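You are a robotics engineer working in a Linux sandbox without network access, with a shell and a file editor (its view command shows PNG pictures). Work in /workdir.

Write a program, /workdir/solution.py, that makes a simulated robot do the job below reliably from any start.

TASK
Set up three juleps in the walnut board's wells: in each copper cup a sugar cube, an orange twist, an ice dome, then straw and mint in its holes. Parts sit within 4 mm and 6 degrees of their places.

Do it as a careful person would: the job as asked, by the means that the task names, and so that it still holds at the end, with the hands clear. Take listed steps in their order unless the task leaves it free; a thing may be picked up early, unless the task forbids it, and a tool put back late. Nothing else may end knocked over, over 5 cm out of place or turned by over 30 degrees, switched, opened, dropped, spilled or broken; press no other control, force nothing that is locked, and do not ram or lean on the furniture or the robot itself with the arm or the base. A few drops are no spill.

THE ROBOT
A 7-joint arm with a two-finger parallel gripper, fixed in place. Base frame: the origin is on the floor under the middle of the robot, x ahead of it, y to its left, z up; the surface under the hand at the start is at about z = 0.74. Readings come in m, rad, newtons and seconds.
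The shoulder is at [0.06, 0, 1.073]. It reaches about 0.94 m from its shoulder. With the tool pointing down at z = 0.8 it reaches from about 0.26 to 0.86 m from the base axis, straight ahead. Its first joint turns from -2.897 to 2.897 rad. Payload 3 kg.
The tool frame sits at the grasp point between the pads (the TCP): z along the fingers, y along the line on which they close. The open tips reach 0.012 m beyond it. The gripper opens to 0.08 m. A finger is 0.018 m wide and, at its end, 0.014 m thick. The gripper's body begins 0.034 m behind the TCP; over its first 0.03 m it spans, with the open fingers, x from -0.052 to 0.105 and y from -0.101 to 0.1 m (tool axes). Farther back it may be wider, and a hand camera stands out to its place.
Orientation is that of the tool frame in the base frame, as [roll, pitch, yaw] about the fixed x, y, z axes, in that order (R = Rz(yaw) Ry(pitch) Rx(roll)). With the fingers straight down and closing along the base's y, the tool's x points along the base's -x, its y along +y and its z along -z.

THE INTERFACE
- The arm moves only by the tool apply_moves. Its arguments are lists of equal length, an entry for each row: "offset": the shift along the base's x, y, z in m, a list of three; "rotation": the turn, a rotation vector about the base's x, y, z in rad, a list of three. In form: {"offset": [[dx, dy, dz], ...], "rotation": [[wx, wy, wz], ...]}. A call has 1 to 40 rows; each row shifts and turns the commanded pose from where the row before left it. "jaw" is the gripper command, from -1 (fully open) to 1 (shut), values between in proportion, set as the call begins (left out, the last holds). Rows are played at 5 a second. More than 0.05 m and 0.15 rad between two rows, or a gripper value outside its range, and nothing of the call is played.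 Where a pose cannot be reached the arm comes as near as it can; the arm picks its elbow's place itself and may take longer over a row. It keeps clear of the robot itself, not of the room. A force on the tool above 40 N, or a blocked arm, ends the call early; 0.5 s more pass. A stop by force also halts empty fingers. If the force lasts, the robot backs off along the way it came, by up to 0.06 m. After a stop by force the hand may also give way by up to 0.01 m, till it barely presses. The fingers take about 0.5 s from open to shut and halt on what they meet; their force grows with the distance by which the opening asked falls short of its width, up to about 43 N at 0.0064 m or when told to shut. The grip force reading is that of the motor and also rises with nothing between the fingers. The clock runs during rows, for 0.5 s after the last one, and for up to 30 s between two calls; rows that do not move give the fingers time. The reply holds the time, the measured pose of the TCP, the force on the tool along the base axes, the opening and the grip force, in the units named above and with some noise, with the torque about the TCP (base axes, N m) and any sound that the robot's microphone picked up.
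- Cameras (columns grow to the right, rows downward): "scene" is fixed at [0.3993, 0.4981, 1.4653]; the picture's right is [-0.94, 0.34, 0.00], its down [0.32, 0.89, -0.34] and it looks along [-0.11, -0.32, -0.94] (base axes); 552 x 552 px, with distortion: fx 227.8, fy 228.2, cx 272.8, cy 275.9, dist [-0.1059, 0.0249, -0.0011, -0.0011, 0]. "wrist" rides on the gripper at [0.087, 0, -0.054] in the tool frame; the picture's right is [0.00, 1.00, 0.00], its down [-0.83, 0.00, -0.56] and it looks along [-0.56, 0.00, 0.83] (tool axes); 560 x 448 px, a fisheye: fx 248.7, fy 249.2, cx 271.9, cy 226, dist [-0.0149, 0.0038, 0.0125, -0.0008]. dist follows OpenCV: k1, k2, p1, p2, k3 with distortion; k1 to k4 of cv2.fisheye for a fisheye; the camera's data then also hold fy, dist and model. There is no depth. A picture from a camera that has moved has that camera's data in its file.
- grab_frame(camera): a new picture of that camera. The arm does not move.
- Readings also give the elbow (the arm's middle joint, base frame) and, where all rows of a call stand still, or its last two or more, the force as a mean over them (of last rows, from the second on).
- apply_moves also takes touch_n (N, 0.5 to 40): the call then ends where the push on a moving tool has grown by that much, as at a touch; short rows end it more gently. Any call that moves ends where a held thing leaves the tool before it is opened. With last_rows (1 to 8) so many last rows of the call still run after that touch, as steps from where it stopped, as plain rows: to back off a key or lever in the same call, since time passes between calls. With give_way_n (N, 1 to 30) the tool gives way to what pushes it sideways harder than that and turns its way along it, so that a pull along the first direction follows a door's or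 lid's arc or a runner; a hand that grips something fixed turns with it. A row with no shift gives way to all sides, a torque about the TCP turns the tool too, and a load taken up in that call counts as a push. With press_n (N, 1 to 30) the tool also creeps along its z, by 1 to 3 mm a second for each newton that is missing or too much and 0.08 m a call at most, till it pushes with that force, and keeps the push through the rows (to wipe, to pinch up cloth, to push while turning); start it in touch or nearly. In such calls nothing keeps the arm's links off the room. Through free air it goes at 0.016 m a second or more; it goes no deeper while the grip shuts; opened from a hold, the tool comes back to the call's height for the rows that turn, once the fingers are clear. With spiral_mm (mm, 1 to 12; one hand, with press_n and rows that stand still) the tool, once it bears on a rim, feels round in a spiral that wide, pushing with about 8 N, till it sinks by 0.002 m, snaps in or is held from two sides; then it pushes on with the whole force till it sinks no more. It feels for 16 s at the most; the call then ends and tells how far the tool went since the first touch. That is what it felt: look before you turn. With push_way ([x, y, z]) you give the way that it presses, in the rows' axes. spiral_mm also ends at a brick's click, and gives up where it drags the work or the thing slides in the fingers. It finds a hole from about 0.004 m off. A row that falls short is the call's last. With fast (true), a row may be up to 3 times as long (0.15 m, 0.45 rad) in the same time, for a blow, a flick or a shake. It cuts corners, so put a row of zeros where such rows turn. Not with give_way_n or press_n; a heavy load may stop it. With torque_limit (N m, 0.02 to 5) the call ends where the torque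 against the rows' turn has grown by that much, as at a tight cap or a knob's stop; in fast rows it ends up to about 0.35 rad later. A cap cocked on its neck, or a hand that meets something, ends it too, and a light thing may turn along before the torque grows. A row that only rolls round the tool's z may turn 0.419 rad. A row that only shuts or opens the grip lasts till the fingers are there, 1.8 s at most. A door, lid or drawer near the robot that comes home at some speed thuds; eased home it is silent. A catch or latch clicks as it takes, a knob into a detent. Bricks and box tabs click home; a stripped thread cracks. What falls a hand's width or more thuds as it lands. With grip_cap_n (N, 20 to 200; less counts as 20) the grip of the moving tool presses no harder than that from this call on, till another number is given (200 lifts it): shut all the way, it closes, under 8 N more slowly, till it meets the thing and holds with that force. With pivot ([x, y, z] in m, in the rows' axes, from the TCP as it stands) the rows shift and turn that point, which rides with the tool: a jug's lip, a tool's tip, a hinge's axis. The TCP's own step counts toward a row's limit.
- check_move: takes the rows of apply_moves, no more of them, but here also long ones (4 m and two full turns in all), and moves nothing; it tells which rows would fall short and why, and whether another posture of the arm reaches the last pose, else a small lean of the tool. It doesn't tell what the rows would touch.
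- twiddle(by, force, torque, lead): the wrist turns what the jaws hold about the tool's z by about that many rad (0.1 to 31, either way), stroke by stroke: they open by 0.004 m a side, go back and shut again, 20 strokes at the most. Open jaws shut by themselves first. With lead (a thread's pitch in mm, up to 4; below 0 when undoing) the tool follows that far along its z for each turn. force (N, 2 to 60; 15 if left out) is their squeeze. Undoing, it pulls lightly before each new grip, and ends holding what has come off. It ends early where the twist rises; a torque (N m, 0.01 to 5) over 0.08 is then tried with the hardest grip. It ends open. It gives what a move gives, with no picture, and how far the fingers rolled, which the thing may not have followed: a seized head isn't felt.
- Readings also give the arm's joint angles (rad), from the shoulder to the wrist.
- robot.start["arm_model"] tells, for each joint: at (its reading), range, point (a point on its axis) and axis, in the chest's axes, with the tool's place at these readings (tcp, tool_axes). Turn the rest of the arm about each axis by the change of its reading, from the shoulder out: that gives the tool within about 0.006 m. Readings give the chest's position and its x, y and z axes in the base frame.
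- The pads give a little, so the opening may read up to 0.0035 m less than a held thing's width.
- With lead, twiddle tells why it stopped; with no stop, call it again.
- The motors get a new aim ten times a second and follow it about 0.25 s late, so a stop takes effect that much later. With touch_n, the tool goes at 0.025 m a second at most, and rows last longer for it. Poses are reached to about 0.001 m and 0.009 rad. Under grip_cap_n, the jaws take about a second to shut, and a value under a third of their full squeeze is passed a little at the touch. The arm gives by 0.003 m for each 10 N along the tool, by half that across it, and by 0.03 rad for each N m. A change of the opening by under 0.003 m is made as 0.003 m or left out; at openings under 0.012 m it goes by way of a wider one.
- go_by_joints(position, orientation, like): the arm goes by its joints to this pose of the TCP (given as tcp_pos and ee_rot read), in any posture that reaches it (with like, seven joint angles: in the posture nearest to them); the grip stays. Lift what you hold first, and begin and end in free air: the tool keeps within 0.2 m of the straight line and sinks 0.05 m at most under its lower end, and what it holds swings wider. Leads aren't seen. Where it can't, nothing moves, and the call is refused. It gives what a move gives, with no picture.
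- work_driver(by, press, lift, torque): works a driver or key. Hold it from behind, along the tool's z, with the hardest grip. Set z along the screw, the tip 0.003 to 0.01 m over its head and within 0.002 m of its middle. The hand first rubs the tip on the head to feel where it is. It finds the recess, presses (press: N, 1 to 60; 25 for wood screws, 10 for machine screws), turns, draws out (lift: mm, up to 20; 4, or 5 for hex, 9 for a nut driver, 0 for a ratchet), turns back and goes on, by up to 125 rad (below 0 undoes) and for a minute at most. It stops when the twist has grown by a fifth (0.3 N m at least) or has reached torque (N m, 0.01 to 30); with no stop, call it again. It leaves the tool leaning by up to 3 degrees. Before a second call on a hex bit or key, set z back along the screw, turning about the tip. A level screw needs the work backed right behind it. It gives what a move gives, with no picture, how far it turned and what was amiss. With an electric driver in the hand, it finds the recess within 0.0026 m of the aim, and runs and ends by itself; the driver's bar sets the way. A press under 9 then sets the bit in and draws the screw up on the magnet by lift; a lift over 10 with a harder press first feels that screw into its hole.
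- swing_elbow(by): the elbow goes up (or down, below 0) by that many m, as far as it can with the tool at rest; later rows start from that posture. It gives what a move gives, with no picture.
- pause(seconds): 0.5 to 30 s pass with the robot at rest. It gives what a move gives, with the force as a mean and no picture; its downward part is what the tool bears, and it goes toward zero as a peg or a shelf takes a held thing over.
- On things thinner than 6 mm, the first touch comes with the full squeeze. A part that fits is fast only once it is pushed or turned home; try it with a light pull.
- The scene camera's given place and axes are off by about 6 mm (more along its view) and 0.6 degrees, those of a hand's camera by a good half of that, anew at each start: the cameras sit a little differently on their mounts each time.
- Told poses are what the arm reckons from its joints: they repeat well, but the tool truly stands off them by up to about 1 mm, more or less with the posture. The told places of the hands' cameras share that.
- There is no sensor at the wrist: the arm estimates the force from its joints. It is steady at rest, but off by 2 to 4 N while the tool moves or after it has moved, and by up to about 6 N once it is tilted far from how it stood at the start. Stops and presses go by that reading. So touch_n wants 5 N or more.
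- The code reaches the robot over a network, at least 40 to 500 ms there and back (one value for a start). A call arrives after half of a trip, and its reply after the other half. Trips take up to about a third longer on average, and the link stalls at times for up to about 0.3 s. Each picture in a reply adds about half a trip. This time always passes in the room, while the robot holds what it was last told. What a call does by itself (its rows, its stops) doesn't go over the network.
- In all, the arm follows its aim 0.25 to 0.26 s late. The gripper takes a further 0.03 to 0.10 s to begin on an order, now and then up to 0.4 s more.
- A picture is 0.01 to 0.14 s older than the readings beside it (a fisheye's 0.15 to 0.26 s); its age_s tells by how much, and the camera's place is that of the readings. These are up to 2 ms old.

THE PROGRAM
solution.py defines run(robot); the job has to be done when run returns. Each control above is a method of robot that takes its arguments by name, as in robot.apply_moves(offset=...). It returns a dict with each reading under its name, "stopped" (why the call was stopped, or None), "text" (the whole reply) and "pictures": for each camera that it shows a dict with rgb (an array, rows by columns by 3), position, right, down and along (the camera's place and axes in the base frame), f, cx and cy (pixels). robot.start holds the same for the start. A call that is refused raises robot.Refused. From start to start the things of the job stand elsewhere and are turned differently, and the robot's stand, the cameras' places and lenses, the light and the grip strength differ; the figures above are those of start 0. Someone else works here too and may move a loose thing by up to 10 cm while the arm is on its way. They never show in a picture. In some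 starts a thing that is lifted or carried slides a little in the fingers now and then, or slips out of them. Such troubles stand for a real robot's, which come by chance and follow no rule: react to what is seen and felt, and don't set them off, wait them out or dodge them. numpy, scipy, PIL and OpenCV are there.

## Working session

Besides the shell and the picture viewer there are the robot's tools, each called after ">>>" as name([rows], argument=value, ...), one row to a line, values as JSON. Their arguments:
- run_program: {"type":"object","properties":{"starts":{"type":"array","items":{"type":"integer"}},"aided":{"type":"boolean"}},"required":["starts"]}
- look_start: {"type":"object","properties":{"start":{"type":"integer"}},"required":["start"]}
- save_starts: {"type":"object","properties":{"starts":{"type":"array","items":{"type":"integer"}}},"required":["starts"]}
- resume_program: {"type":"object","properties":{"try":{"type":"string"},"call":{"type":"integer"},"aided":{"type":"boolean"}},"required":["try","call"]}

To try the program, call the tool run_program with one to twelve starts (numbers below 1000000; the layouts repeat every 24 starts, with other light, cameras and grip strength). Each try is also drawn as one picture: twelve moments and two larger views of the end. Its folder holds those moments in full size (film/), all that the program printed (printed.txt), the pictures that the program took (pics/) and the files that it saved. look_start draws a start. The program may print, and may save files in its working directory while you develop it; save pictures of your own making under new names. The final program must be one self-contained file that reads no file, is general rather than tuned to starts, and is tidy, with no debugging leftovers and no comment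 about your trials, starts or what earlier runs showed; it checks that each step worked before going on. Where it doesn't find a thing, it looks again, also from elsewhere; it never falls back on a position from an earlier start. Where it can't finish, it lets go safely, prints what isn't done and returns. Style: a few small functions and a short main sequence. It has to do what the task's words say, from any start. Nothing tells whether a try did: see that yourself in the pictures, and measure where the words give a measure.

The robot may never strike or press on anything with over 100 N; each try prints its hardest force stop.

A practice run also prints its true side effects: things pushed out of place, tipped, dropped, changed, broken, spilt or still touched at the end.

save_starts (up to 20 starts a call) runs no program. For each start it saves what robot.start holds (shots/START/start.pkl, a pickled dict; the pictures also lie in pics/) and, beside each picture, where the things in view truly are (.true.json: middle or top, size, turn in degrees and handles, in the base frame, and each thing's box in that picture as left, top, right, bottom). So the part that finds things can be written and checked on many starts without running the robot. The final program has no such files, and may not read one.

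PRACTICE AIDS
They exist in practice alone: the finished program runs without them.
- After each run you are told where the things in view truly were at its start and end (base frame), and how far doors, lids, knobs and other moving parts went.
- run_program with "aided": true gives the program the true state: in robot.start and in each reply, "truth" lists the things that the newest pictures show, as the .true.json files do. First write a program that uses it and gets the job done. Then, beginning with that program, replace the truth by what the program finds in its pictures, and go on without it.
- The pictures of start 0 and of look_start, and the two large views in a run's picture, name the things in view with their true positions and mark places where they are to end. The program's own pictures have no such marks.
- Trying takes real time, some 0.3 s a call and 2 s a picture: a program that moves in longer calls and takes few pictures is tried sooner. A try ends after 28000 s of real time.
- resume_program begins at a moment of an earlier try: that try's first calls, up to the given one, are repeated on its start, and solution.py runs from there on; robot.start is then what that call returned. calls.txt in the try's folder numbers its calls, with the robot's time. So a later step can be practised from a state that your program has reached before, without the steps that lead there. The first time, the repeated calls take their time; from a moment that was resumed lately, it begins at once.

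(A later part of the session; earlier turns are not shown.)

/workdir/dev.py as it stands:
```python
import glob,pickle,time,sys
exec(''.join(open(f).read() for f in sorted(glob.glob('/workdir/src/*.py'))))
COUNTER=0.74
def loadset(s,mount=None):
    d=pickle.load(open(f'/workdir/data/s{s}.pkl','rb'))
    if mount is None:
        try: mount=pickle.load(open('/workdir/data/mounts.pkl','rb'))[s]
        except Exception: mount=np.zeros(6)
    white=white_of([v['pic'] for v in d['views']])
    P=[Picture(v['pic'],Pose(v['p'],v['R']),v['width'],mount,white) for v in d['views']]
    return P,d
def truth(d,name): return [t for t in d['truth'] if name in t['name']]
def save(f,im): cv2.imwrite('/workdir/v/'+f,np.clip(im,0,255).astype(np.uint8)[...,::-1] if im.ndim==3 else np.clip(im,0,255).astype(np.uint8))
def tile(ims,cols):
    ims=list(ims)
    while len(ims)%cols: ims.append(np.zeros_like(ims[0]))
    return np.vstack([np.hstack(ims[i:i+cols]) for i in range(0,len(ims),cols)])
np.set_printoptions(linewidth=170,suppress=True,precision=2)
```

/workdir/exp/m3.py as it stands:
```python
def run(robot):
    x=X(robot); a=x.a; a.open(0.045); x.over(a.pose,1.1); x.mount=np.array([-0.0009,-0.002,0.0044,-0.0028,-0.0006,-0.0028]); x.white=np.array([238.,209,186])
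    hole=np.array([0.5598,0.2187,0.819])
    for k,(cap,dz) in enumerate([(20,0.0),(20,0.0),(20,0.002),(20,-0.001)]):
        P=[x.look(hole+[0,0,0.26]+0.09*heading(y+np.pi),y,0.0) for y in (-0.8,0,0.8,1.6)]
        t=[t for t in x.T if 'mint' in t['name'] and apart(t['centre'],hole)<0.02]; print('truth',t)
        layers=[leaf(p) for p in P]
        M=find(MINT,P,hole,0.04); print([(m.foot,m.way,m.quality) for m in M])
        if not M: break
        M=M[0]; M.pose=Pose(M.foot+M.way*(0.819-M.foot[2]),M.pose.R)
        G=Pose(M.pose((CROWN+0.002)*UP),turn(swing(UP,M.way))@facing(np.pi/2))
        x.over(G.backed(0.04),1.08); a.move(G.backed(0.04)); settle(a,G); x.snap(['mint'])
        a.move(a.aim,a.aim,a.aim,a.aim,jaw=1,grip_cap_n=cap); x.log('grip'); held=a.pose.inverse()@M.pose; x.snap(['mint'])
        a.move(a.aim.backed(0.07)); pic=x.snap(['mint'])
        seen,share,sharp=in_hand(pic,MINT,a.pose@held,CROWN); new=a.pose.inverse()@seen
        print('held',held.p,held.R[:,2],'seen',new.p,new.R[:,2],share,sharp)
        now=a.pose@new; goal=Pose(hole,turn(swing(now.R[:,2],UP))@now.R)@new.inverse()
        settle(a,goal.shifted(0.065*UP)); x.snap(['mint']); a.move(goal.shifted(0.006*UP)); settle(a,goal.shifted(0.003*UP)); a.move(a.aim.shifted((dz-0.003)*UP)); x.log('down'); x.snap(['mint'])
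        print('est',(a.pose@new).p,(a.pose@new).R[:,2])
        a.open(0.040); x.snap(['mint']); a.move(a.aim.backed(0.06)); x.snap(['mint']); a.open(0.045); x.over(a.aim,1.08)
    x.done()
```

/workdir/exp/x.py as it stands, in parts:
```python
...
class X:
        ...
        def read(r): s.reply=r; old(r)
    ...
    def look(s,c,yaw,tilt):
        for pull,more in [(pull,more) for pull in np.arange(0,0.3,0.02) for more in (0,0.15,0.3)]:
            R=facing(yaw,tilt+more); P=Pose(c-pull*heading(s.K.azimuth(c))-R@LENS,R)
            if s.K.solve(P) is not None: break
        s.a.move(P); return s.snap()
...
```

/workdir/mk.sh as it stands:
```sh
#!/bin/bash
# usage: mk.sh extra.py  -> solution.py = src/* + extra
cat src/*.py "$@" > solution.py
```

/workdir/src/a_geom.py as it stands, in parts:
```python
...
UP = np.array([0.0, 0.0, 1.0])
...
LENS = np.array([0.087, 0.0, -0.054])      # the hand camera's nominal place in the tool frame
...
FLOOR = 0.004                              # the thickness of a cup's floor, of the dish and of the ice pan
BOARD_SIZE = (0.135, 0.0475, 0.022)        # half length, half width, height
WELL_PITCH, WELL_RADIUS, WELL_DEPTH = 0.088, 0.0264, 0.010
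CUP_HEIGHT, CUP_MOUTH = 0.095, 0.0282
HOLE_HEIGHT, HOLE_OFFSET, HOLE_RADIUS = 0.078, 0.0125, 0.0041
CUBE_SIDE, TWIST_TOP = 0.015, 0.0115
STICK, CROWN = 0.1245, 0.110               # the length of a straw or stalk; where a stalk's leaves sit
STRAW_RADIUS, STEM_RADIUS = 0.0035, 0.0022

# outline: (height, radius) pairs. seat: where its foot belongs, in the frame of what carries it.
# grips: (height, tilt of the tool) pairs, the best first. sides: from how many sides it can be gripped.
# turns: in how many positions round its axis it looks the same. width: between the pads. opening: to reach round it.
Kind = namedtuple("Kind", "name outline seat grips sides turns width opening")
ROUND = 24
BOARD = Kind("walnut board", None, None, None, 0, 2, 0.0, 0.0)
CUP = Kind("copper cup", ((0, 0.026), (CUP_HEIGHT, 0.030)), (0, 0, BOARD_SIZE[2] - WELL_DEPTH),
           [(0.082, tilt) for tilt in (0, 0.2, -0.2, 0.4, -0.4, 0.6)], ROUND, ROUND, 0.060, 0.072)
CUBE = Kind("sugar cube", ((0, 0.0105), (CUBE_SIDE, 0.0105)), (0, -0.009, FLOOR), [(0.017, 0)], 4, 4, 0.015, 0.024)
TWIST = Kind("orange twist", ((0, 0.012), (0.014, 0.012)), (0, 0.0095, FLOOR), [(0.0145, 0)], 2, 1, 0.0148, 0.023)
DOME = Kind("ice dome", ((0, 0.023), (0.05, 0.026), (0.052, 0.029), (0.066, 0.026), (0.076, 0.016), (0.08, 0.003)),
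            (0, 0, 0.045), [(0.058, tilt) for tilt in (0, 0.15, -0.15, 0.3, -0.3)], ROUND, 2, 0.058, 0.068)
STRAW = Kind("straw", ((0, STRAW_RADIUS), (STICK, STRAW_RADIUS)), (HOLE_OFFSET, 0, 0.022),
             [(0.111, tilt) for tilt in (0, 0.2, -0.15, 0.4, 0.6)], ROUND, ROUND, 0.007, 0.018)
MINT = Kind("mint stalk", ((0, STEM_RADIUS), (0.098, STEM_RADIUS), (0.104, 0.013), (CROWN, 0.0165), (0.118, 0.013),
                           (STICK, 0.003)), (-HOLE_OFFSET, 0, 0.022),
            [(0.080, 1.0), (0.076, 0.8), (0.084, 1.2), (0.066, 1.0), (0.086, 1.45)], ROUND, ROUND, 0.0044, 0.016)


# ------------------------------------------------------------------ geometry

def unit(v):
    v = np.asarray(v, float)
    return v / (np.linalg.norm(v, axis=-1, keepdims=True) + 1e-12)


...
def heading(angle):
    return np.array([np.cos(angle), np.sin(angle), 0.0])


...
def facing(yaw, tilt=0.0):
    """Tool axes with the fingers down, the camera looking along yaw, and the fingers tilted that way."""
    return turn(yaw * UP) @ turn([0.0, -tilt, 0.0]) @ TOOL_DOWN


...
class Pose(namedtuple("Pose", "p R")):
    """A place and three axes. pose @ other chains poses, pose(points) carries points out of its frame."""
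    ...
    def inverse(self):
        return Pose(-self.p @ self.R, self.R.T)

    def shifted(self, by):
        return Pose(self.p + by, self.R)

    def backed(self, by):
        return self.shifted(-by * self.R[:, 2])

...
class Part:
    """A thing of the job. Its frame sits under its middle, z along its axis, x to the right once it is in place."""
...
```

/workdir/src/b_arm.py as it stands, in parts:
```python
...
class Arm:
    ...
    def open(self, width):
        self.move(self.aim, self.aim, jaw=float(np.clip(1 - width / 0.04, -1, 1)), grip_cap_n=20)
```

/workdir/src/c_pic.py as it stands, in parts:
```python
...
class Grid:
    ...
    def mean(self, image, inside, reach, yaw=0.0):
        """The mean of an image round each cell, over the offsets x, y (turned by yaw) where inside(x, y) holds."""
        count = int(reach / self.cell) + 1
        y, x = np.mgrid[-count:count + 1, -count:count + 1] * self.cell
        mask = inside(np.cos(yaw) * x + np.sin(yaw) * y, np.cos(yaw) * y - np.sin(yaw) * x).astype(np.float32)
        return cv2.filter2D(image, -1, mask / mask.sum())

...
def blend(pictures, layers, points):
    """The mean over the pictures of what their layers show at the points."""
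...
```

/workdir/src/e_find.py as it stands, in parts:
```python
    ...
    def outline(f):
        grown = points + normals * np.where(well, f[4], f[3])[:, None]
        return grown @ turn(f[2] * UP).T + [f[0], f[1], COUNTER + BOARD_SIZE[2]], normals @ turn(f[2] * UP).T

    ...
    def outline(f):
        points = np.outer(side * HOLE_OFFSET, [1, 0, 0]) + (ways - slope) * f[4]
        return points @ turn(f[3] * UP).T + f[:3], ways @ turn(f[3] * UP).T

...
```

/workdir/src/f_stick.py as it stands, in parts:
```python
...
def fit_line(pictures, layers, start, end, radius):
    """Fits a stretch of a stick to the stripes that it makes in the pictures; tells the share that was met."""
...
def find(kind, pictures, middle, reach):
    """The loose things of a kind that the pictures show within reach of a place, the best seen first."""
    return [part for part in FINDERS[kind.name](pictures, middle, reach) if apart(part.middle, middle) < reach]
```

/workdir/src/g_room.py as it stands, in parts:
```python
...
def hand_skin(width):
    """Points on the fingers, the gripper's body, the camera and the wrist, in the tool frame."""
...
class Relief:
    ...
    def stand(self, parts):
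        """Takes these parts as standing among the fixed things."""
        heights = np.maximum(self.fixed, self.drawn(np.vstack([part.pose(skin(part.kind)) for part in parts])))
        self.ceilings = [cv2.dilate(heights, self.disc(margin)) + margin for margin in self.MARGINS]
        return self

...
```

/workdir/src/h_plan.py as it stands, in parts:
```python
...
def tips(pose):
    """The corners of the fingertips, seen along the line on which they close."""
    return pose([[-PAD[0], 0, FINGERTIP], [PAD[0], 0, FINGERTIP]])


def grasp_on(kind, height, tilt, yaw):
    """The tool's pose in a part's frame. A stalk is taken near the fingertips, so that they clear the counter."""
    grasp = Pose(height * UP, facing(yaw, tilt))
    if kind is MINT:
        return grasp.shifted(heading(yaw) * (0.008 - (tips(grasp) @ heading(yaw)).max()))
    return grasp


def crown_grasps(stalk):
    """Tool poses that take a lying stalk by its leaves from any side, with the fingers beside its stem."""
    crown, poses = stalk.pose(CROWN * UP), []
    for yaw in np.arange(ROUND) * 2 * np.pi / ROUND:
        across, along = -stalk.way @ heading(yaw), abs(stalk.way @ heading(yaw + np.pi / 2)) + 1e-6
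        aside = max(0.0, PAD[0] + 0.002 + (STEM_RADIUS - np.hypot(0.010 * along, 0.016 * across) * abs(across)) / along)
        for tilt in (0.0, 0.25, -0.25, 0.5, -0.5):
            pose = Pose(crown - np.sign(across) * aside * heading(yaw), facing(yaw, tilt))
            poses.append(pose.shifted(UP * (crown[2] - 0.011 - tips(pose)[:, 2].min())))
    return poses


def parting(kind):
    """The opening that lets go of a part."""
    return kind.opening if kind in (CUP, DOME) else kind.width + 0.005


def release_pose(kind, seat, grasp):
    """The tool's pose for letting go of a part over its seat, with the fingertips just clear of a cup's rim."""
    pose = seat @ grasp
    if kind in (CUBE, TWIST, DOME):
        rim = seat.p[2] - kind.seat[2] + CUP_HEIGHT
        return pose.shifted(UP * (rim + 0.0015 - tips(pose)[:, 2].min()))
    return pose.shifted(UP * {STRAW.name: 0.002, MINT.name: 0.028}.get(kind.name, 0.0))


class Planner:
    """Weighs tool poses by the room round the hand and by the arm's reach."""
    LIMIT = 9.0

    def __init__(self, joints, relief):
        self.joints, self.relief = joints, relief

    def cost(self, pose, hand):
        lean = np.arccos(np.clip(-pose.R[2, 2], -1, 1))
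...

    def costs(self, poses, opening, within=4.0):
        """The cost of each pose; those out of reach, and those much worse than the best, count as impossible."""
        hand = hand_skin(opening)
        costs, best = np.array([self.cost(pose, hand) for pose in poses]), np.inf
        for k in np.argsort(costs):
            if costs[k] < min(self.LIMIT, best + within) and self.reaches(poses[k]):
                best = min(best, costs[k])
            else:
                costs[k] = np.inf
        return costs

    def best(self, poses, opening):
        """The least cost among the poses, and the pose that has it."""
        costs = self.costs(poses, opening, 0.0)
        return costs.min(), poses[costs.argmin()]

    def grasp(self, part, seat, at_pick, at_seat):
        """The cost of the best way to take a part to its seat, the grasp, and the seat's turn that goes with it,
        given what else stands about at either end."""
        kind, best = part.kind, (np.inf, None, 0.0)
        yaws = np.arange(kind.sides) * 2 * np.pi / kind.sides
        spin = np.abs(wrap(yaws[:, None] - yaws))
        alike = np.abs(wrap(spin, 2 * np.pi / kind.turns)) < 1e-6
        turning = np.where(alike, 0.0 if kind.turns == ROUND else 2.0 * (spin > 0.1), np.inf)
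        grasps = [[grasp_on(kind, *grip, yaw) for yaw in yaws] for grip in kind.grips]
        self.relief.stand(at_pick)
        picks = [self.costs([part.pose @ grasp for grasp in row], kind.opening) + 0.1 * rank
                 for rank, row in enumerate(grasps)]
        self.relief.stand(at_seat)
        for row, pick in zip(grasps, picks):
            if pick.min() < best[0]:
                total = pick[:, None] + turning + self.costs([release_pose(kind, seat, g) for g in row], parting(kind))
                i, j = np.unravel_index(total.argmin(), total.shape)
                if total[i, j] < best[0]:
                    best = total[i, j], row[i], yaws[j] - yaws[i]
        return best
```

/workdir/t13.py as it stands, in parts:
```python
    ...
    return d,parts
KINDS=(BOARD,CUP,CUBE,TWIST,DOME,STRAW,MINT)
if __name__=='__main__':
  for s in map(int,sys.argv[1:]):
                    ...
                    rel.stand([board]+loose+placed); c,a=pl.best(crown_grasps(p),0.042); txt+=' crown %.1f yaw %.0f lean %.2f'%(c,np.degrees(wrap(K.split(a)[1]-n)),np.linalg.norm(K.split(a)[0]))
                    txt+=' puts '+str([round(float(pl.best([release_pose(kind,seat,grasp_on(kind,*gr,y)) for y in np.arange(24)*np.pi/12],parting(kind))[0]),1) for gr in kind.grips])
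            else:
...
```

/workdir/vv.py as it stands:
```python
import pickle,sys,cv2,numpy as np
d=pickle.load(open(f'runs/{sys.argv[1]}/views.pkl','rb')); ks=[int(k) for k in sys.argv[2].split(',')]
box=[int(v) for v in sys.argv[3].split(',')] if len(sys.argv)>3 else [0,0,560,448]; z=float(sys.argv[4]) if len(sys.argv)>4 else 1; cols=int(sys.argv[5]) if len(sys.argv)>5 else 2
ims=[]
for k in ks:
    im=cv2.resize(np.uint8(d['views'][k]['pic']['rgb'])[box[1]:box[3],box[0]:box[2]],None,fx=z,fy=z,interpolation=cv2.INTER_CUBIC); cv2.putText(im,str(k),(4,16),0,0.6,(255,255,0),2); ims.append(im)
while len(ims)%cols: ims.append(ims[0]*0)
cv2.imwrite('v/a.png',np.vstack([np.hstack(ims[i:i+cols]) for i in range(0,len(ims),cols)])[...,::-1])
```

View /workdir/v/a.png

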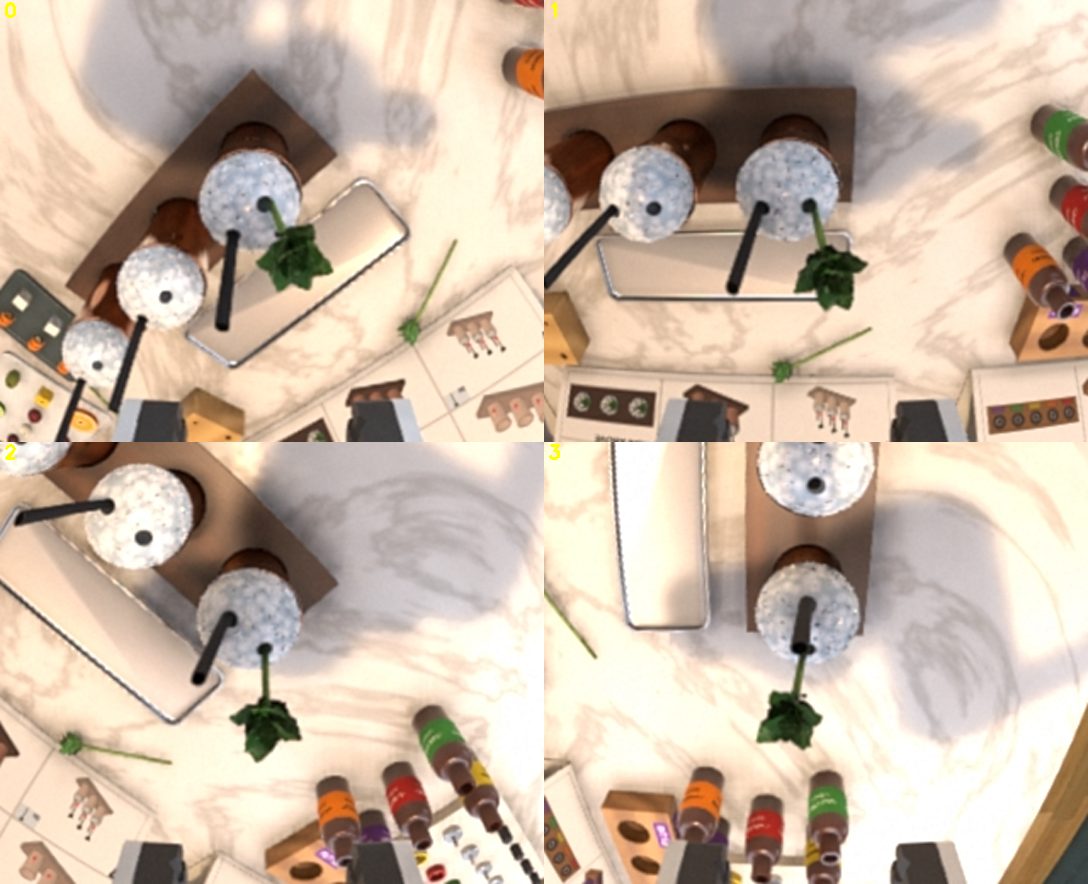

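```bash
cd /workdir && cat >> exp/x.py <<'E'
def fit_planted(kind,pictures,seat):
    layers=[(leaf if kind is MINT else soot)(p) for p in pictures]
    heights=np.linspace(0.062,0.09 if kind is MINT else 0.118,8)
    grid=np.stack(np.meshgrid(*[np.linspace(-1,1,n) for n in (7,7,13,13)]),-1).reshape(-1,4)
    mouth,lean=np.c_[0.0045*grid[:,:2],0*grid[:,0]],np.c_[0.16*grid[:,2:],0*grid[:,0]+1]
    lines=seat+mouth[:,None]+0.056*UP+(heights-0.056)[:,None]*lean[:,None]
    best=lines[blend(pictures,[cv2.GaussianBlur(l,(0,0),2) for l in layers],lines).mean(1).argmax()]
    low,high,share=fit_line(pictures,layers,best[0],best[-1],kind.outline[0][1])
    way=unit(high-low)
    return Part(kind,low+way*(seat[2]-low[2])/way[2],way=way,quality=share)
E
python3 - <<'E'
s=open('/workdir/exp/m3.py').read()
s=s.replace("P=[x.look(hole+[0,0,0.26]+0.09*heading(y+np.pi),y,0.0) for y in (-0.8,0,0.8,1.6)]","P=[x.look(hole+[0,0,0.195]+0.1*heading(y+np.pi),y,0.3) for y in (-0.8,0.5,2.4)]")
s=s.replace("M=find(MINT,P,hole,0.04);","M=[fit_planted(MINT,P,hole),fit_planted(STRAW,P,hole-[0,0.025,0])];")
open('/workdir/exp/m3.py','w').write(s)
E
./mk.sh exp/x.py exp/m3.py
```

```text
(no output)
```

>>> resume_program(try="024_start17", call=196, aided=true)

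```text
start 17: the program ran to its end; ended at 484 s after 193 calls; force stops 0; side effects: jl mint0 broken; jl straw1 broken; jl straw2 broken; picture: runs/026_start17/film.png
truly, at the start (base frame, m): walnut serving board middle [0.56, 0.12, 0.751], turned -90.0 degrees; copper julep cup middle [0.612, 0.33, 0.787], turned -146.0 degrees; white sugar cube middle [0.484, -0.078, 0.751], turned -96.0 degrees; orange twist middle [0.479, -0.124, 0.751], turned -102.0 degrees; crushed ice dome middle [0.68, 0.223, 0.784], turned -90.0 degrees; black paper straw middle [0.776, -0.057, 0.808], turned -85.0 degrees; mint stalk middle [0.436, 0.128, 0.749], turned -136.0 degrees; copper julep cup middle [0.779, 0.131, 0.787], turned -84.0 degrees; white sugar cube middle [0.53, -0.084, 0.751], turned -89.0 degrees; orange twist middle [0.525, -0.129, 0.751], turned -96.0 degrees; crushed ice dome middle [0.68, 0.135, 0.784], turned -90.0 degrees; black paper straw middle [0.78, -0.107, 0.808], turned -85.0 degrees; mint stalk middle [0.788, 0.234, 0.749], turned 28.0 degrees; copper julep cup middle [0.717, 0.347, 0.787], turned 100.0 degrees; white sugar cube middle [0.577, -0.089, 0.751], turned -82.0 degrees; orange twist middle [0.572, -0.135, 0.751], turned -90.0 degrees
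truly, at the end (base frame, m): walnut serving board middle [0.56, 0.12, 0.751], turned -90.0 degrees; copper julep cup middle [0.56, 0.208, 0.799], turned -147.0 degrees; white sugar cube middle [0.484, -0.078, 0.751], turned -96.0 degrees; orange twist middle [0.479, -0.124, 0.751], turned -102.0 degrees; crushed ice dome middle [0.559, 0.207, 0.837], turned -88.0 degrees; black paper straw middle [0.558, 0.192, 0.882], turned -72.0 degrees; mint stalk middle [0.447, 0.286, 0.749], turned 20.0 degrees; copper julep cup middle [0.561, 0.121, 0.799], turned -84.0 degrees; white sugar cube middle [0.53, -0.084, 0.751], turned -89.0 degrees; orange twist middle [0.525, -0.129, 0.751], turned -96.0 degrees; crushed ice dome middle [0.56, 0.12, 0.837], turned -90.0 degrees; black paper straw middle [0.561, 0.104, 0.881], turned -76.0 degrees; mint stalk middle [0.788, 0.234, 0.749], turned 28.0 degrees; copper julep cup middle [0.56, 0.031, 0.799], turned 100.0 degrees; white sugar cube middle [0.577, -0.089, 0.751], turned -82.0 degrees; orange twist middle [0.572, -0.135, 0.751], turned -90.0 degrees
97 0.2185 0.9314] F [-0.5, -0.1, 0.2] w 0.03 17.8  
   T 7 mint stalk [0.56, 0.218, 0.881] 119.0 1 in hand [ 0.     -0.0008  0.0505]
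est [0.5601 0.2185 0.819 ] [-0.0001 -0.      1.    ]
   T 8 mint stalk [0.56, 0.216, 0.881] 119.0 2 in hand [ 0.002  -0.0008  0.0505]
   T 9 mint stalk [0.56, 0.216, 0.881] 119.0 2 in hand [ 0.0028 -0.0009  0.1103]
truth [{'name': 'mint stalk', 'centre': [0.56, 0.216, 0.881], 'size': [0.033, 0.031, 0.124], 'yaw': 119.0, 'tilt': 2, 'foot_top_z': [0.818, 0.944]}]
[(array([0.559 , 0.2176, 0.819 ]), array([ 0.0136, -0.0321,  0.9994]), np.float64(0.9999999999828267)), (array([0.5587, 0.1954, 0.819 ]), array([ 0.0578, -0.0669,  0.9961]), np.float64(0.9463916022018335))]
   T 13 mint stalk [0.56, 0.216, 0.881] 119.0 2 in hand [ 0.0002 -0.0001  0.05  ]
grip t 347.6 [0.5609 0.2144 0.931 ] F [-0.5, 0.6, 0.8] w 0.03 18.2  
   T 14 mint stalk [0.56, 0.216, 0.881] 119.0 2 in hand [ 0.0002 -0.0001  0.05  ]
   T 15 mint stalk [0.562, 0.214, 0.951] 119.0 2 in hand [ 0.0001 -0.001   0.0498]
held [ 0.0007 -0.0004  0.1121] [-0.0029  0.0069 -1.    ] seen [-0.0046 -0.0012  0.1119] [ 0.0516  0.0097 -0.9986] 0.9385225751468858 0.58979744
   T 16 mint stalk [0.56, 0.217, 0.946] 120.0 3 in hand [ 0.0001 -0.0006  0.0501]
down t 361.8 [0.5593 0.2195 0.9309] F [0.1, -0.3, 2.1] w 0.0056 21.1  
   T 17 mint stalk [0.559, 0.249, 0.912] 162.0 42 in hand [-0.0306  0.0001  0.0174]
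est [0.559  0.2181 0.819 ] [0.0029 0.0014 1.    ]
truth []
[(array([0.5319, 0.1875, 0.819 ]), array([0.2025, 0.4078, 0.8903]), np.float64(0.10190982378121786)), (array([0.5589, 0.1965, 0.819 ]), array([-0.0177, -0.07  ,  0.9974]), np.float64(0.990482657447183))]
grip t 402.3 [0.5545 0.233  0.9187] F [1.0, 0.4, 1.3] w 0.0 10.5  
held [-0.0001 -0.0007  0.1119] [-0.0004  0.0058 -1.    ] seen [-0.0068 -0.0005  0.1117] [ 0.0605  0.0037 -0.9982] 0.0 -0.0
down t 418.0 [0.5593 0.2178 0.9323] F [-0.3, 1.3, 0.2] w 0.0 10.4  
est [0.5592 0.2178 0.8206] [0.0009 0.0004 1.    ]
truth []
[(array([0.5281, 0.1841, 0.819 ]), array([0.2388, 0.4354, 0.868 ]), np.float64(0.11472529300791263)), (array([0.5589, 0.1967, 0.819 ]), array([-0.0184, -0.0721,  0.9972]), np.float64(0.9999999999786044))]
grip t 453.8 [0.5547 0.2326 0.9165] F [-0.7, -1.4, 1.2] w 0.0 14.1  
held [ 0.0001 -0.0001  0.1121] [-0.0039 -0.001  -1.    ] seen [-0.0067  0.0001  0.1119] [ 0.0576 -0.0028 -0.9983] 0.0 -0.0
down t 474.0 [0.5596 0.2195 0.9303] F [-0.1, -0.3, 2.6] w 0.0 14.6  
est [0.5599 0.2192 0.8184] [-0.0008  0.0034  1.    ]
```

```bash
cd /workdir && cat runs/026*/printed.txt
```

```text
truth [{'name': 'mint stalk', 'centre': [0.563, 0.222, 0.881], 'size': [0.033, 0.031, 0.124], 'yaw': 119.0, 'tilt': 8, 'foot_top_z': [0.816, 0.945]}]
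[(array([0.5569, 0.2158, 0.819 ]), array([0.0986, 0.0964, 0.9904]), np.float64(0.9999999999827467)), (array([0.5591, 0.1955, 0.819 ]), array([ 0.0464, -0.0682,  0.9966]), np.float64(0.9839511219689766))]
   T 3 mint stalk [0.563, 0.222, 0.881] 119.0 8 in hand [-0.0003 -0.0006  0.0499]
grip t 296.9 [0.5673 0.2265 0.9305] F [0.5, 0.2, 1.1] w 0.03 17.4  
   T 4 mint stalk [0.563, 0.222, 0.881] 119.0 8 in hand [-0.0003 -0.0006  0.0499]
   T 5 mint stalk [0.57, 0.229, 0.95] 119.0 8 in hand [ 0.0003 -0.0006  0.0499]
held [-0.0001 -0.0007  0.1125] [-0.0005  0.0003 -1.    ] seen [-0.001  -0.0015  0.1125] [ 0.009   0.0106 -0.9999] 0.9999458226425721 0.70120084
   T 6 mint stalk [0.56, 0.218, 0.946] 119.0 1 in hand [ 0.0002 -0.0012  0.0502]
down t 308.5 [0.5597 0.2185 0.9314] F [-0.5, -0.1, 0.2] w 0.03 17.8  
   T 7 mint stalk [0.56, 0.218, 0.881] 119.0 1 in hand [ 0.     -0.0008  0.0505]
est [0.5601 0.2185 0.819 ] [-0.0001 -0.      1.    ]
   T 8 mint stalk [0.56, 0.216, 0.881] 119.0 2 in hand [ 0.002  -0.0008  0.0505]
   T 9 mint stalk [0.56, 0.216, 0.881] 119.0 2 in hand [ 0.0028 -0.0009  0.1103]
truth [{'name': 'mint stalk', 'centre': [0.56, 0.216, 0.881], 'size': [0.033, 0.031, 0.124], 'yaw': 119.0, 'tilt': 2, 'foot_top_z': [0.818, 0.944]}]
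[(array([0.559 , 0.2176, 0.819 ]), array([ 0.0136, -0.0321,  0.9994]), np.float64(0.9999999999828267)), (array([0.5587, 0.1954, 0.819 ]), array([ 0.0578, -0.0669,  0.9961]), np.float64(0.9463916022018335))]
   T 13 mint stalk [0.56, 0.216, 0.881] 119.0 2 in hand [ 0.0002 -0.0001  0.05  ]
grip t 347.6 [0.5609 0.2144 0.931 ] F [-0.5, 0.6, 0.8] w 0.03 18.2  
   T 14 mint stalk [0.56, 0.216, 0.881] 119.0 2 in hand [ 0.0002 -0.0001  0.05  ]
   T 15 mint stalk [0.562, 0.214, 0.951] 119.0 2 in hand [ 0.0001 -0.001   0.0498]
held [ 0.0007 -0.0004  0.1121] [-0.0029  0.0069 -1.    ] seen [-0.0046 -0.0012  0.1119] [ 0.0516  0.0097 -0.9986] 0.9385225751468858 0.58979744
   T 16 mint stalk [0.56, 0.217, 0.946] 120.0 3 in hand [ 0.0001 -0.0006  0.0501]
down t 361.8 [0.5593 0.2195 0.9309] F [0.1, -0.3, 2.1] w 0.0056 21.1  
   T 17 mint stalk [0.559, 0.249, 0.912] 162.0 42 in hand [-0.0306  0.0001  0.0174]
est [0.559  0.2181 0.819 ] [0.0029 0.0014 1.    ]
truth []
[(array([0.5319, 0.1875, 0.819 ]), array([0.2025, 0.4078, 0.8903]), np.float64(0.10190982378121786)), (array([0.5589, 0.1965, 0.819 ]), array([-0.0177, -0.07  ,  0.9974]), np.float64(0.990482657447183))]
grip t 402.3 [0.5545 0.233  0.9187] F [1.0, 0.4, 1.3] w 0.0 10.5  
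held [-0.0001 -0.0007  0.1119] [-0.0004  0.0058 -1.    ] seen [-0.0068 -0.0005  0.1117] [ 0.0605  0.0037 -0.9982] 0.0 -0.0
down t 418.0 [0.5593 0.2178 0.9323] F [-0.3, 1.3, 0.2] w 0.0 10.4  
est [0.5592 0.2178 0.8206] [0.0009 0.0004 1.    ]
truth []
[(array([0.5281, 0.1841, 0.819 ]), array([0.2388, 0.4354, 0.868 ]), np.float64(0.11472529300791263)), (array([0.5589, 0.1967, 0.819 ]), array([-0.0184, -0.0721,  0.9972]), np.float64(0.9999999999786044))]
grip t 453.8 [0.5547 0.2326 0.9165] F [-0.7, -1.4, 1.2] w 0.0 14.1  
held [ 0.0001 -0.0001  0.1121] [-0.0039 -0.001  -1.    ] seen [-0.0067  0.0001  0.1119] [ 0.0576 -0.0028 -0.9983] 0.0 -0.0
down t 474.0 [0.5596 0.2195 0.9303] F [-0.1, -0.3, 2.6] w 0.0 14.6  
est [0.5599 0.2192 0.8184] [-0.0008  0.0034  1.    ]
```

```bash
cd /workdir && ls runs/026_start17/pics | head -6; ls runs/026_start17/pics | wc -l; f=$(ls runs/026_start17/pics/*.json | sed -n 3p); echo $f; cat $f; du -sh runs/026_start17; python3 vv.py 026_start17 5,15,16,17 170,60,380,380 1.6 4
```

```text
238_wrist.json
238_wrist.png
242_wrist.json
242_wrist.png
245_wrist.json
245_wrist.png
80
runs/026_start17/pics/245_wrist.json
{"position": [0.6344, 0.1496, 1.014], "right": [-0.6775, -0.7356, -0.0017], "down": [-0.4573, 0.4194, 0.7843], "along": [-0.5762, 0.5321, -0.6205], "f": 248.7, "cx": 271.9, "cy": 226.0, "fy": 249.2, "dist": [-0.0149, 0.0038, 0.0125, -0.0008], "model": "fisheye", "age_s": 0.192}46M	runs/026_start17
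```

View /workdir/v/a.png

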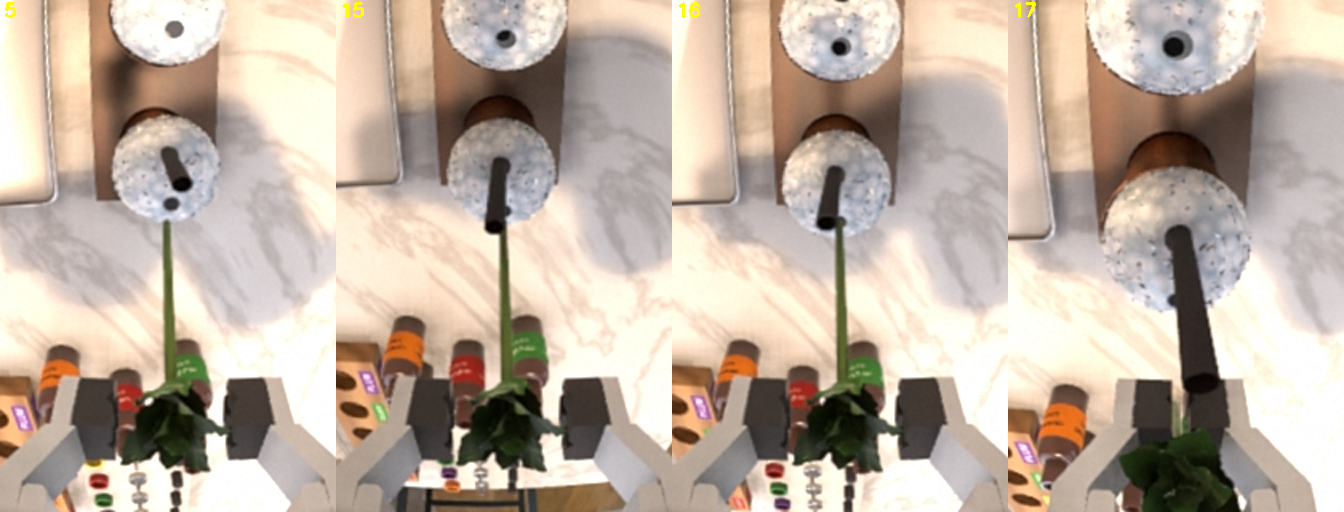

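```bash
cd /workdir && python3 - <<'E'
import re
s=open('src/a_geom.py').read()
a=s.index('# outline: (height'); b=s.index('# ------------------------------------------------------------------ geometry')
s=s[:a]+'''# outline: (height, radius) pairs. seat: where its foot belongs, in the frame of what carries it.
# grip: the height at which it is held. tilts: of the tool against its axis, the best first.
# sides: from how many sides it can be gripped. turns: in how many positions round its axis it looks the same.
# width: between the pads. pinch: the opening asked to hold it. opening: to reach round it.
Kind = namedtuple("Kind", "name outline seat grip tilts sides turns width pinch opening")
ROUND = 24
BOARD = Kind("walnut board", None, None, None, None, 0, 2, None, None, None)
CUP = Kind("copper cup", ((0, 0.026), (CUP_HEIGHT, 0.030)), (0, 0, BOARD_SIZE[2] - WELL_DEPTH),
           0.082, (0, 0.2, -0.2, 0.4, -0.4, 0.6), ROUND, ROUND, 0.059, 0.054, 0.072)
CUBE = Kind("sugar cube", ((0, 0.0105), (CUBE_SIDE, 0.0105)), (0, -0.009, FLOOR),
            0.017, (0,), 4, 4, 0.0144, 0.011, 0.024)
TWIST = Kind("orange twist", ((0, 0.012), (0.014, 0.012)), (0, 0.0095, FLOOR),
             0.0145, (0,), 2, 1, 0.0144, 0.011, 0.023)
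DOME = Kind("ice dome", ((0, 0.023), (0.05, 0.026), (0.052, 0.029), (0.066, 0.026), (0.076, 0.016), (0.08, 0.003)),
            (0, 0, 0.045), 0.056, (0, 0.15, -0.15, 0.3, -0.3), ROUND, 2, 0.0575, 0.052, 0.068)
STRAW = Kind("straw", ((0, STRAW_RADIUS), (STICK, STRAW_RADIUS)), (HOLE_OFFSET, 0, HOLE_HEIGHT - HOLE_DEPTH),
             0.113, (0, 0.2, -0.15, 0.4, 0.6), ROUND, ROUND, 0.007, 0.0064, 0.018)
MINT = Kind("mint stalk", ((0, STEM_RADIUS), (0.098, STEM_RADIUS), (0.104, 0.013), (CROWN, 0.0165), (0.118, 0.013),
                           (STICK, 0.003)), (-HOLE_OFFSET, 0, HOLE_HEIGHT - HOLE_DEPTH),
            CROWN, (0, 0.3, 0.75, 0.9, 0.62, 1.1, 1.3, 1.45), ROUND, ROUND, 0.030, 0.026, 0.042)
KINDS = (BOARD, CUP, CUBE, TWIST, DOME, STRAW, MINT)


'''+s[b:]
s=s.replace("HOLE_HEIGHT, HOLE_OFFSET, HOLE_RADIUS = 0.078, 0.0125, 0.0041","HOLE_HEIGHT, HOLE_DEPTH, HOLE_OFFSET, HOLE_RADIUS = 0.078, 0.056, 0.0125, 0.0041")
open('src/a_geom.py','w').write(s)

s=open('src/h_plan.py').read()
a=s.index('def grasp_on'); b=s.index('def crown_grasps')
s=s[:a]+'''def grasp_on(kind, tilt, yaw):
    """The tool's pose in a part's frame. A stalk's leaves are taken near the fingertips, which then clear the counter."""
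    return Pose(kind.grip * UP, facing(yaw, tilt)).backed(0.004 if kind is MINT else 0.0)


'''+s[b:]
a=s.index('def parting'); b=s.index('class Planner')
s=s[:a]+'''def parting(kind):
    """The opening that lets go of a part."""
    return kind.opening if kind in (CUP, DOME, MINT) else kind.width + 0.005


def release_pose(kind, seat, grasp):
    """The tool's pose for letting go of a part over its seat, the fingertips just clear of the cup or the straw."""
    pose = seat @ grasp
    if kind in (CUP, STRAW):
        return pose
    top = seat.p[2] + (STICK + 0.003 if kind is MINT else CUP_HEIGHT - kind.seat[2] + 0.0015)
    return pose.shifted(UP * (top - tips(pose)[:, 2].min()))


def sight_line(grasp):
    """Points between the camera and the foot of a held stick, in the tool frame."""
    return np.linspace(LENS, grasp.inverse()(0.03 * UP), 40)[:-4]


'''+s[b:]
s=s.replace('''    def costs(self, poses, opening, within=4.0):
        """The cost of each pose; those out of reach, and those much worse than the best, count as impossible."""
        hand = hand_skin(opening)
''','''    def costs(self, poses, hand, within=4.0):
        """The cost of each pose; those out of reach, and those much worse than the best, count as impossible."""
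''')
s=s.replace("costs = self.costs(poses, opening, 0.0)","costs = self.costs(poses, hand_skin(opening), 0.0)")
a=s.index("        grasps = [[grasp_on")
s=s[:a]+'''        grasps = [[grasp_on(kind, tilt, yaw) for yaw in yaws] for tilt in kind.tilts]
        self.relief.stand(at_pick)
        picks = [self.costs([part.pose @ grasp for grasp in row], hand_skin(kind.opening)) + 0.1 * rank
                 for rank, row in enumerate(grasps)]
        self.relief.stand(at_seat)
        for row, pick in zip(grasps, picks):
            if pick.min() < best[0]:
                hand = np.vstack([hand_skin(parting(kind))] + [sight_line(row[0])] * (kind is MINT))
                total = pick[:, None] + turning + self.costs([release_pose(kind, seat, g) for g in row], hand)
                i, j = np.unravel_index(total.argmin(), total.shape)
                if total[i, j] < best[0]:
                    best = total[i, j], row[i], yaws[j] - yaws[i]
        return best
'''
open('src/h_plan.py','w').write(s)
s=open('t13.py').read()
s=s.replace("grasp_on(kind,*gr,y)","grasp_on(kind,gr,y)").replace("kind.grips","kind.tilts").replace("KINDS=(BOARD,CUP,CUBE,TWIST,DOME,STRAW,MINT)\n","")
open('t13.py','w').write(s)
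E
python3 t13.py 51 57 64 70 | grep -v "cup\|dome\|straw"
```

```text
51
  sugar cube    | 2.7 tilt -0.00 pick yaw 84 put yaw 90 | 2.7 tilt -0.00 pick yaw 98 put yaw 90 | 0.1 tilt -0.00 pick yaw 91 put yaw 90
  orange twist  | 3.0 tilt -0.00 pick yaw -101 put yaw -90 | 3.0 tilt -0.00 pick yaw -92 put yaw -90 | 0.4 tilt -0.00 pick yaw -98 put yaw -90
  mint stalk    | 0.6 tilt 0.75 pick yaw -77 put yaw -90
  mint stalk    | 0.6 tilt 0.75 pick yaw -137 put yaw -90
  mint stalk    | NONE at [-0.02  0.1 ] crown 0.2 yaw -2 lean 0.25 puts [0.0, 0.0, 0.2, 0.6, 0.1, 0.8, 3.7, inf]
  24s
57
  sugar cube    | 2.7 tilt -0.00 pick yaw 92 put yaw 90 | 2.7 tilt -0.00 pick yaw -74 put yaw -90 | 0.8 tilt -0.00 pick yaw -81 put yaw -90
  orange twist  | 3.0 tilt -0.00 pick yaw -82 put yaw -90 | 3.0 tilt -0.00 pick yaw -88 put yaw -90 | 0.0 tilt -0.00 pick yaw -94 put yaw -90
  mint stalk    | 3.8 tilt 1.45 pick yaw 31 put yaw 0
  mint stalk    | NONE at [-0.07  0.11] crown 3.3 yaw -43 lean 0.50 puts [0.0, 0.0, 0.5, 0.6, 0.2, 0.8, 1.5, 1.8]
  mint stalk    | NONE at [-0.22  0.11] crown 0.7 yaw 17 lean 0.00 puts [0.0, 0.0, 0.5, 0.6, 0.2, 0.8, 1.5, 1.9]
  18s
64
  sugar cube    | 2.7 tilt -0.00 pick yaw 65 put yaw 90 | 0.0 tilt -0.00 pick yaw 71 put yaw 90 | 0.7 tilt -0.00 pick yaw 58 put yaw 90
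  orange twist  | 3.0 tilt -0.00 pick yaw 57 put yaw 90 | 0.0 tilt -0.00 pick yaw 63 put yaw 90 | 0.0 tilt -0.00 pick yaw -129 put yaw -90
  mint stalk    | NONE at [-0.29 -0.28] crown 0.1 yaw 165 lean 0.50 puts [0.0, 0.0, 0.2, 0.2, 0.1, 0.5, 0.9, 1.1]
  mint stalk    | NONE at [-0.06  0.11] crown inf yaw 0 lean 0.00 puts [0.0, 0.0, 0.3, 0.6, 0.1, 0.7, 1.0, 1.9]
  mint stalk    | NONE at [-0.08  0.09] crown inf yaw 0 lean 0.00 puts [0.0, 0.0, 0.2, 0.6, 0.1, 0.8, 1.5, 1.9]
  18s
70
  sugar cube    | 2.7 tilt -0.00 pick yaw -92 put yaw -90 | 3.1 tilt -0.00 pick yaw 12 put yaw 0 | NONE at [-0.24 -0.06]
  orange twist  | 3.0 tilt -0.00 pick yaw -97 put yaw -90 | NONE at [-0.28 -0.01] | NONE at [-0.28 -0.06]
  mint stalk    | 0.1 tilt -0.00 pick yaw -45 put yaw -90
  mint stalk    | 0.6 tilt 0.75 pick yaw -107 put yaw -105
  mint stalk    | NONE at [-0.02  0.08] crown 1.1 yaw 149 lean 0.50 puts [0.0, 0.0, 0.4, 0.6, 0.3, 0.8, 1.5, 1.9]
  18s
```

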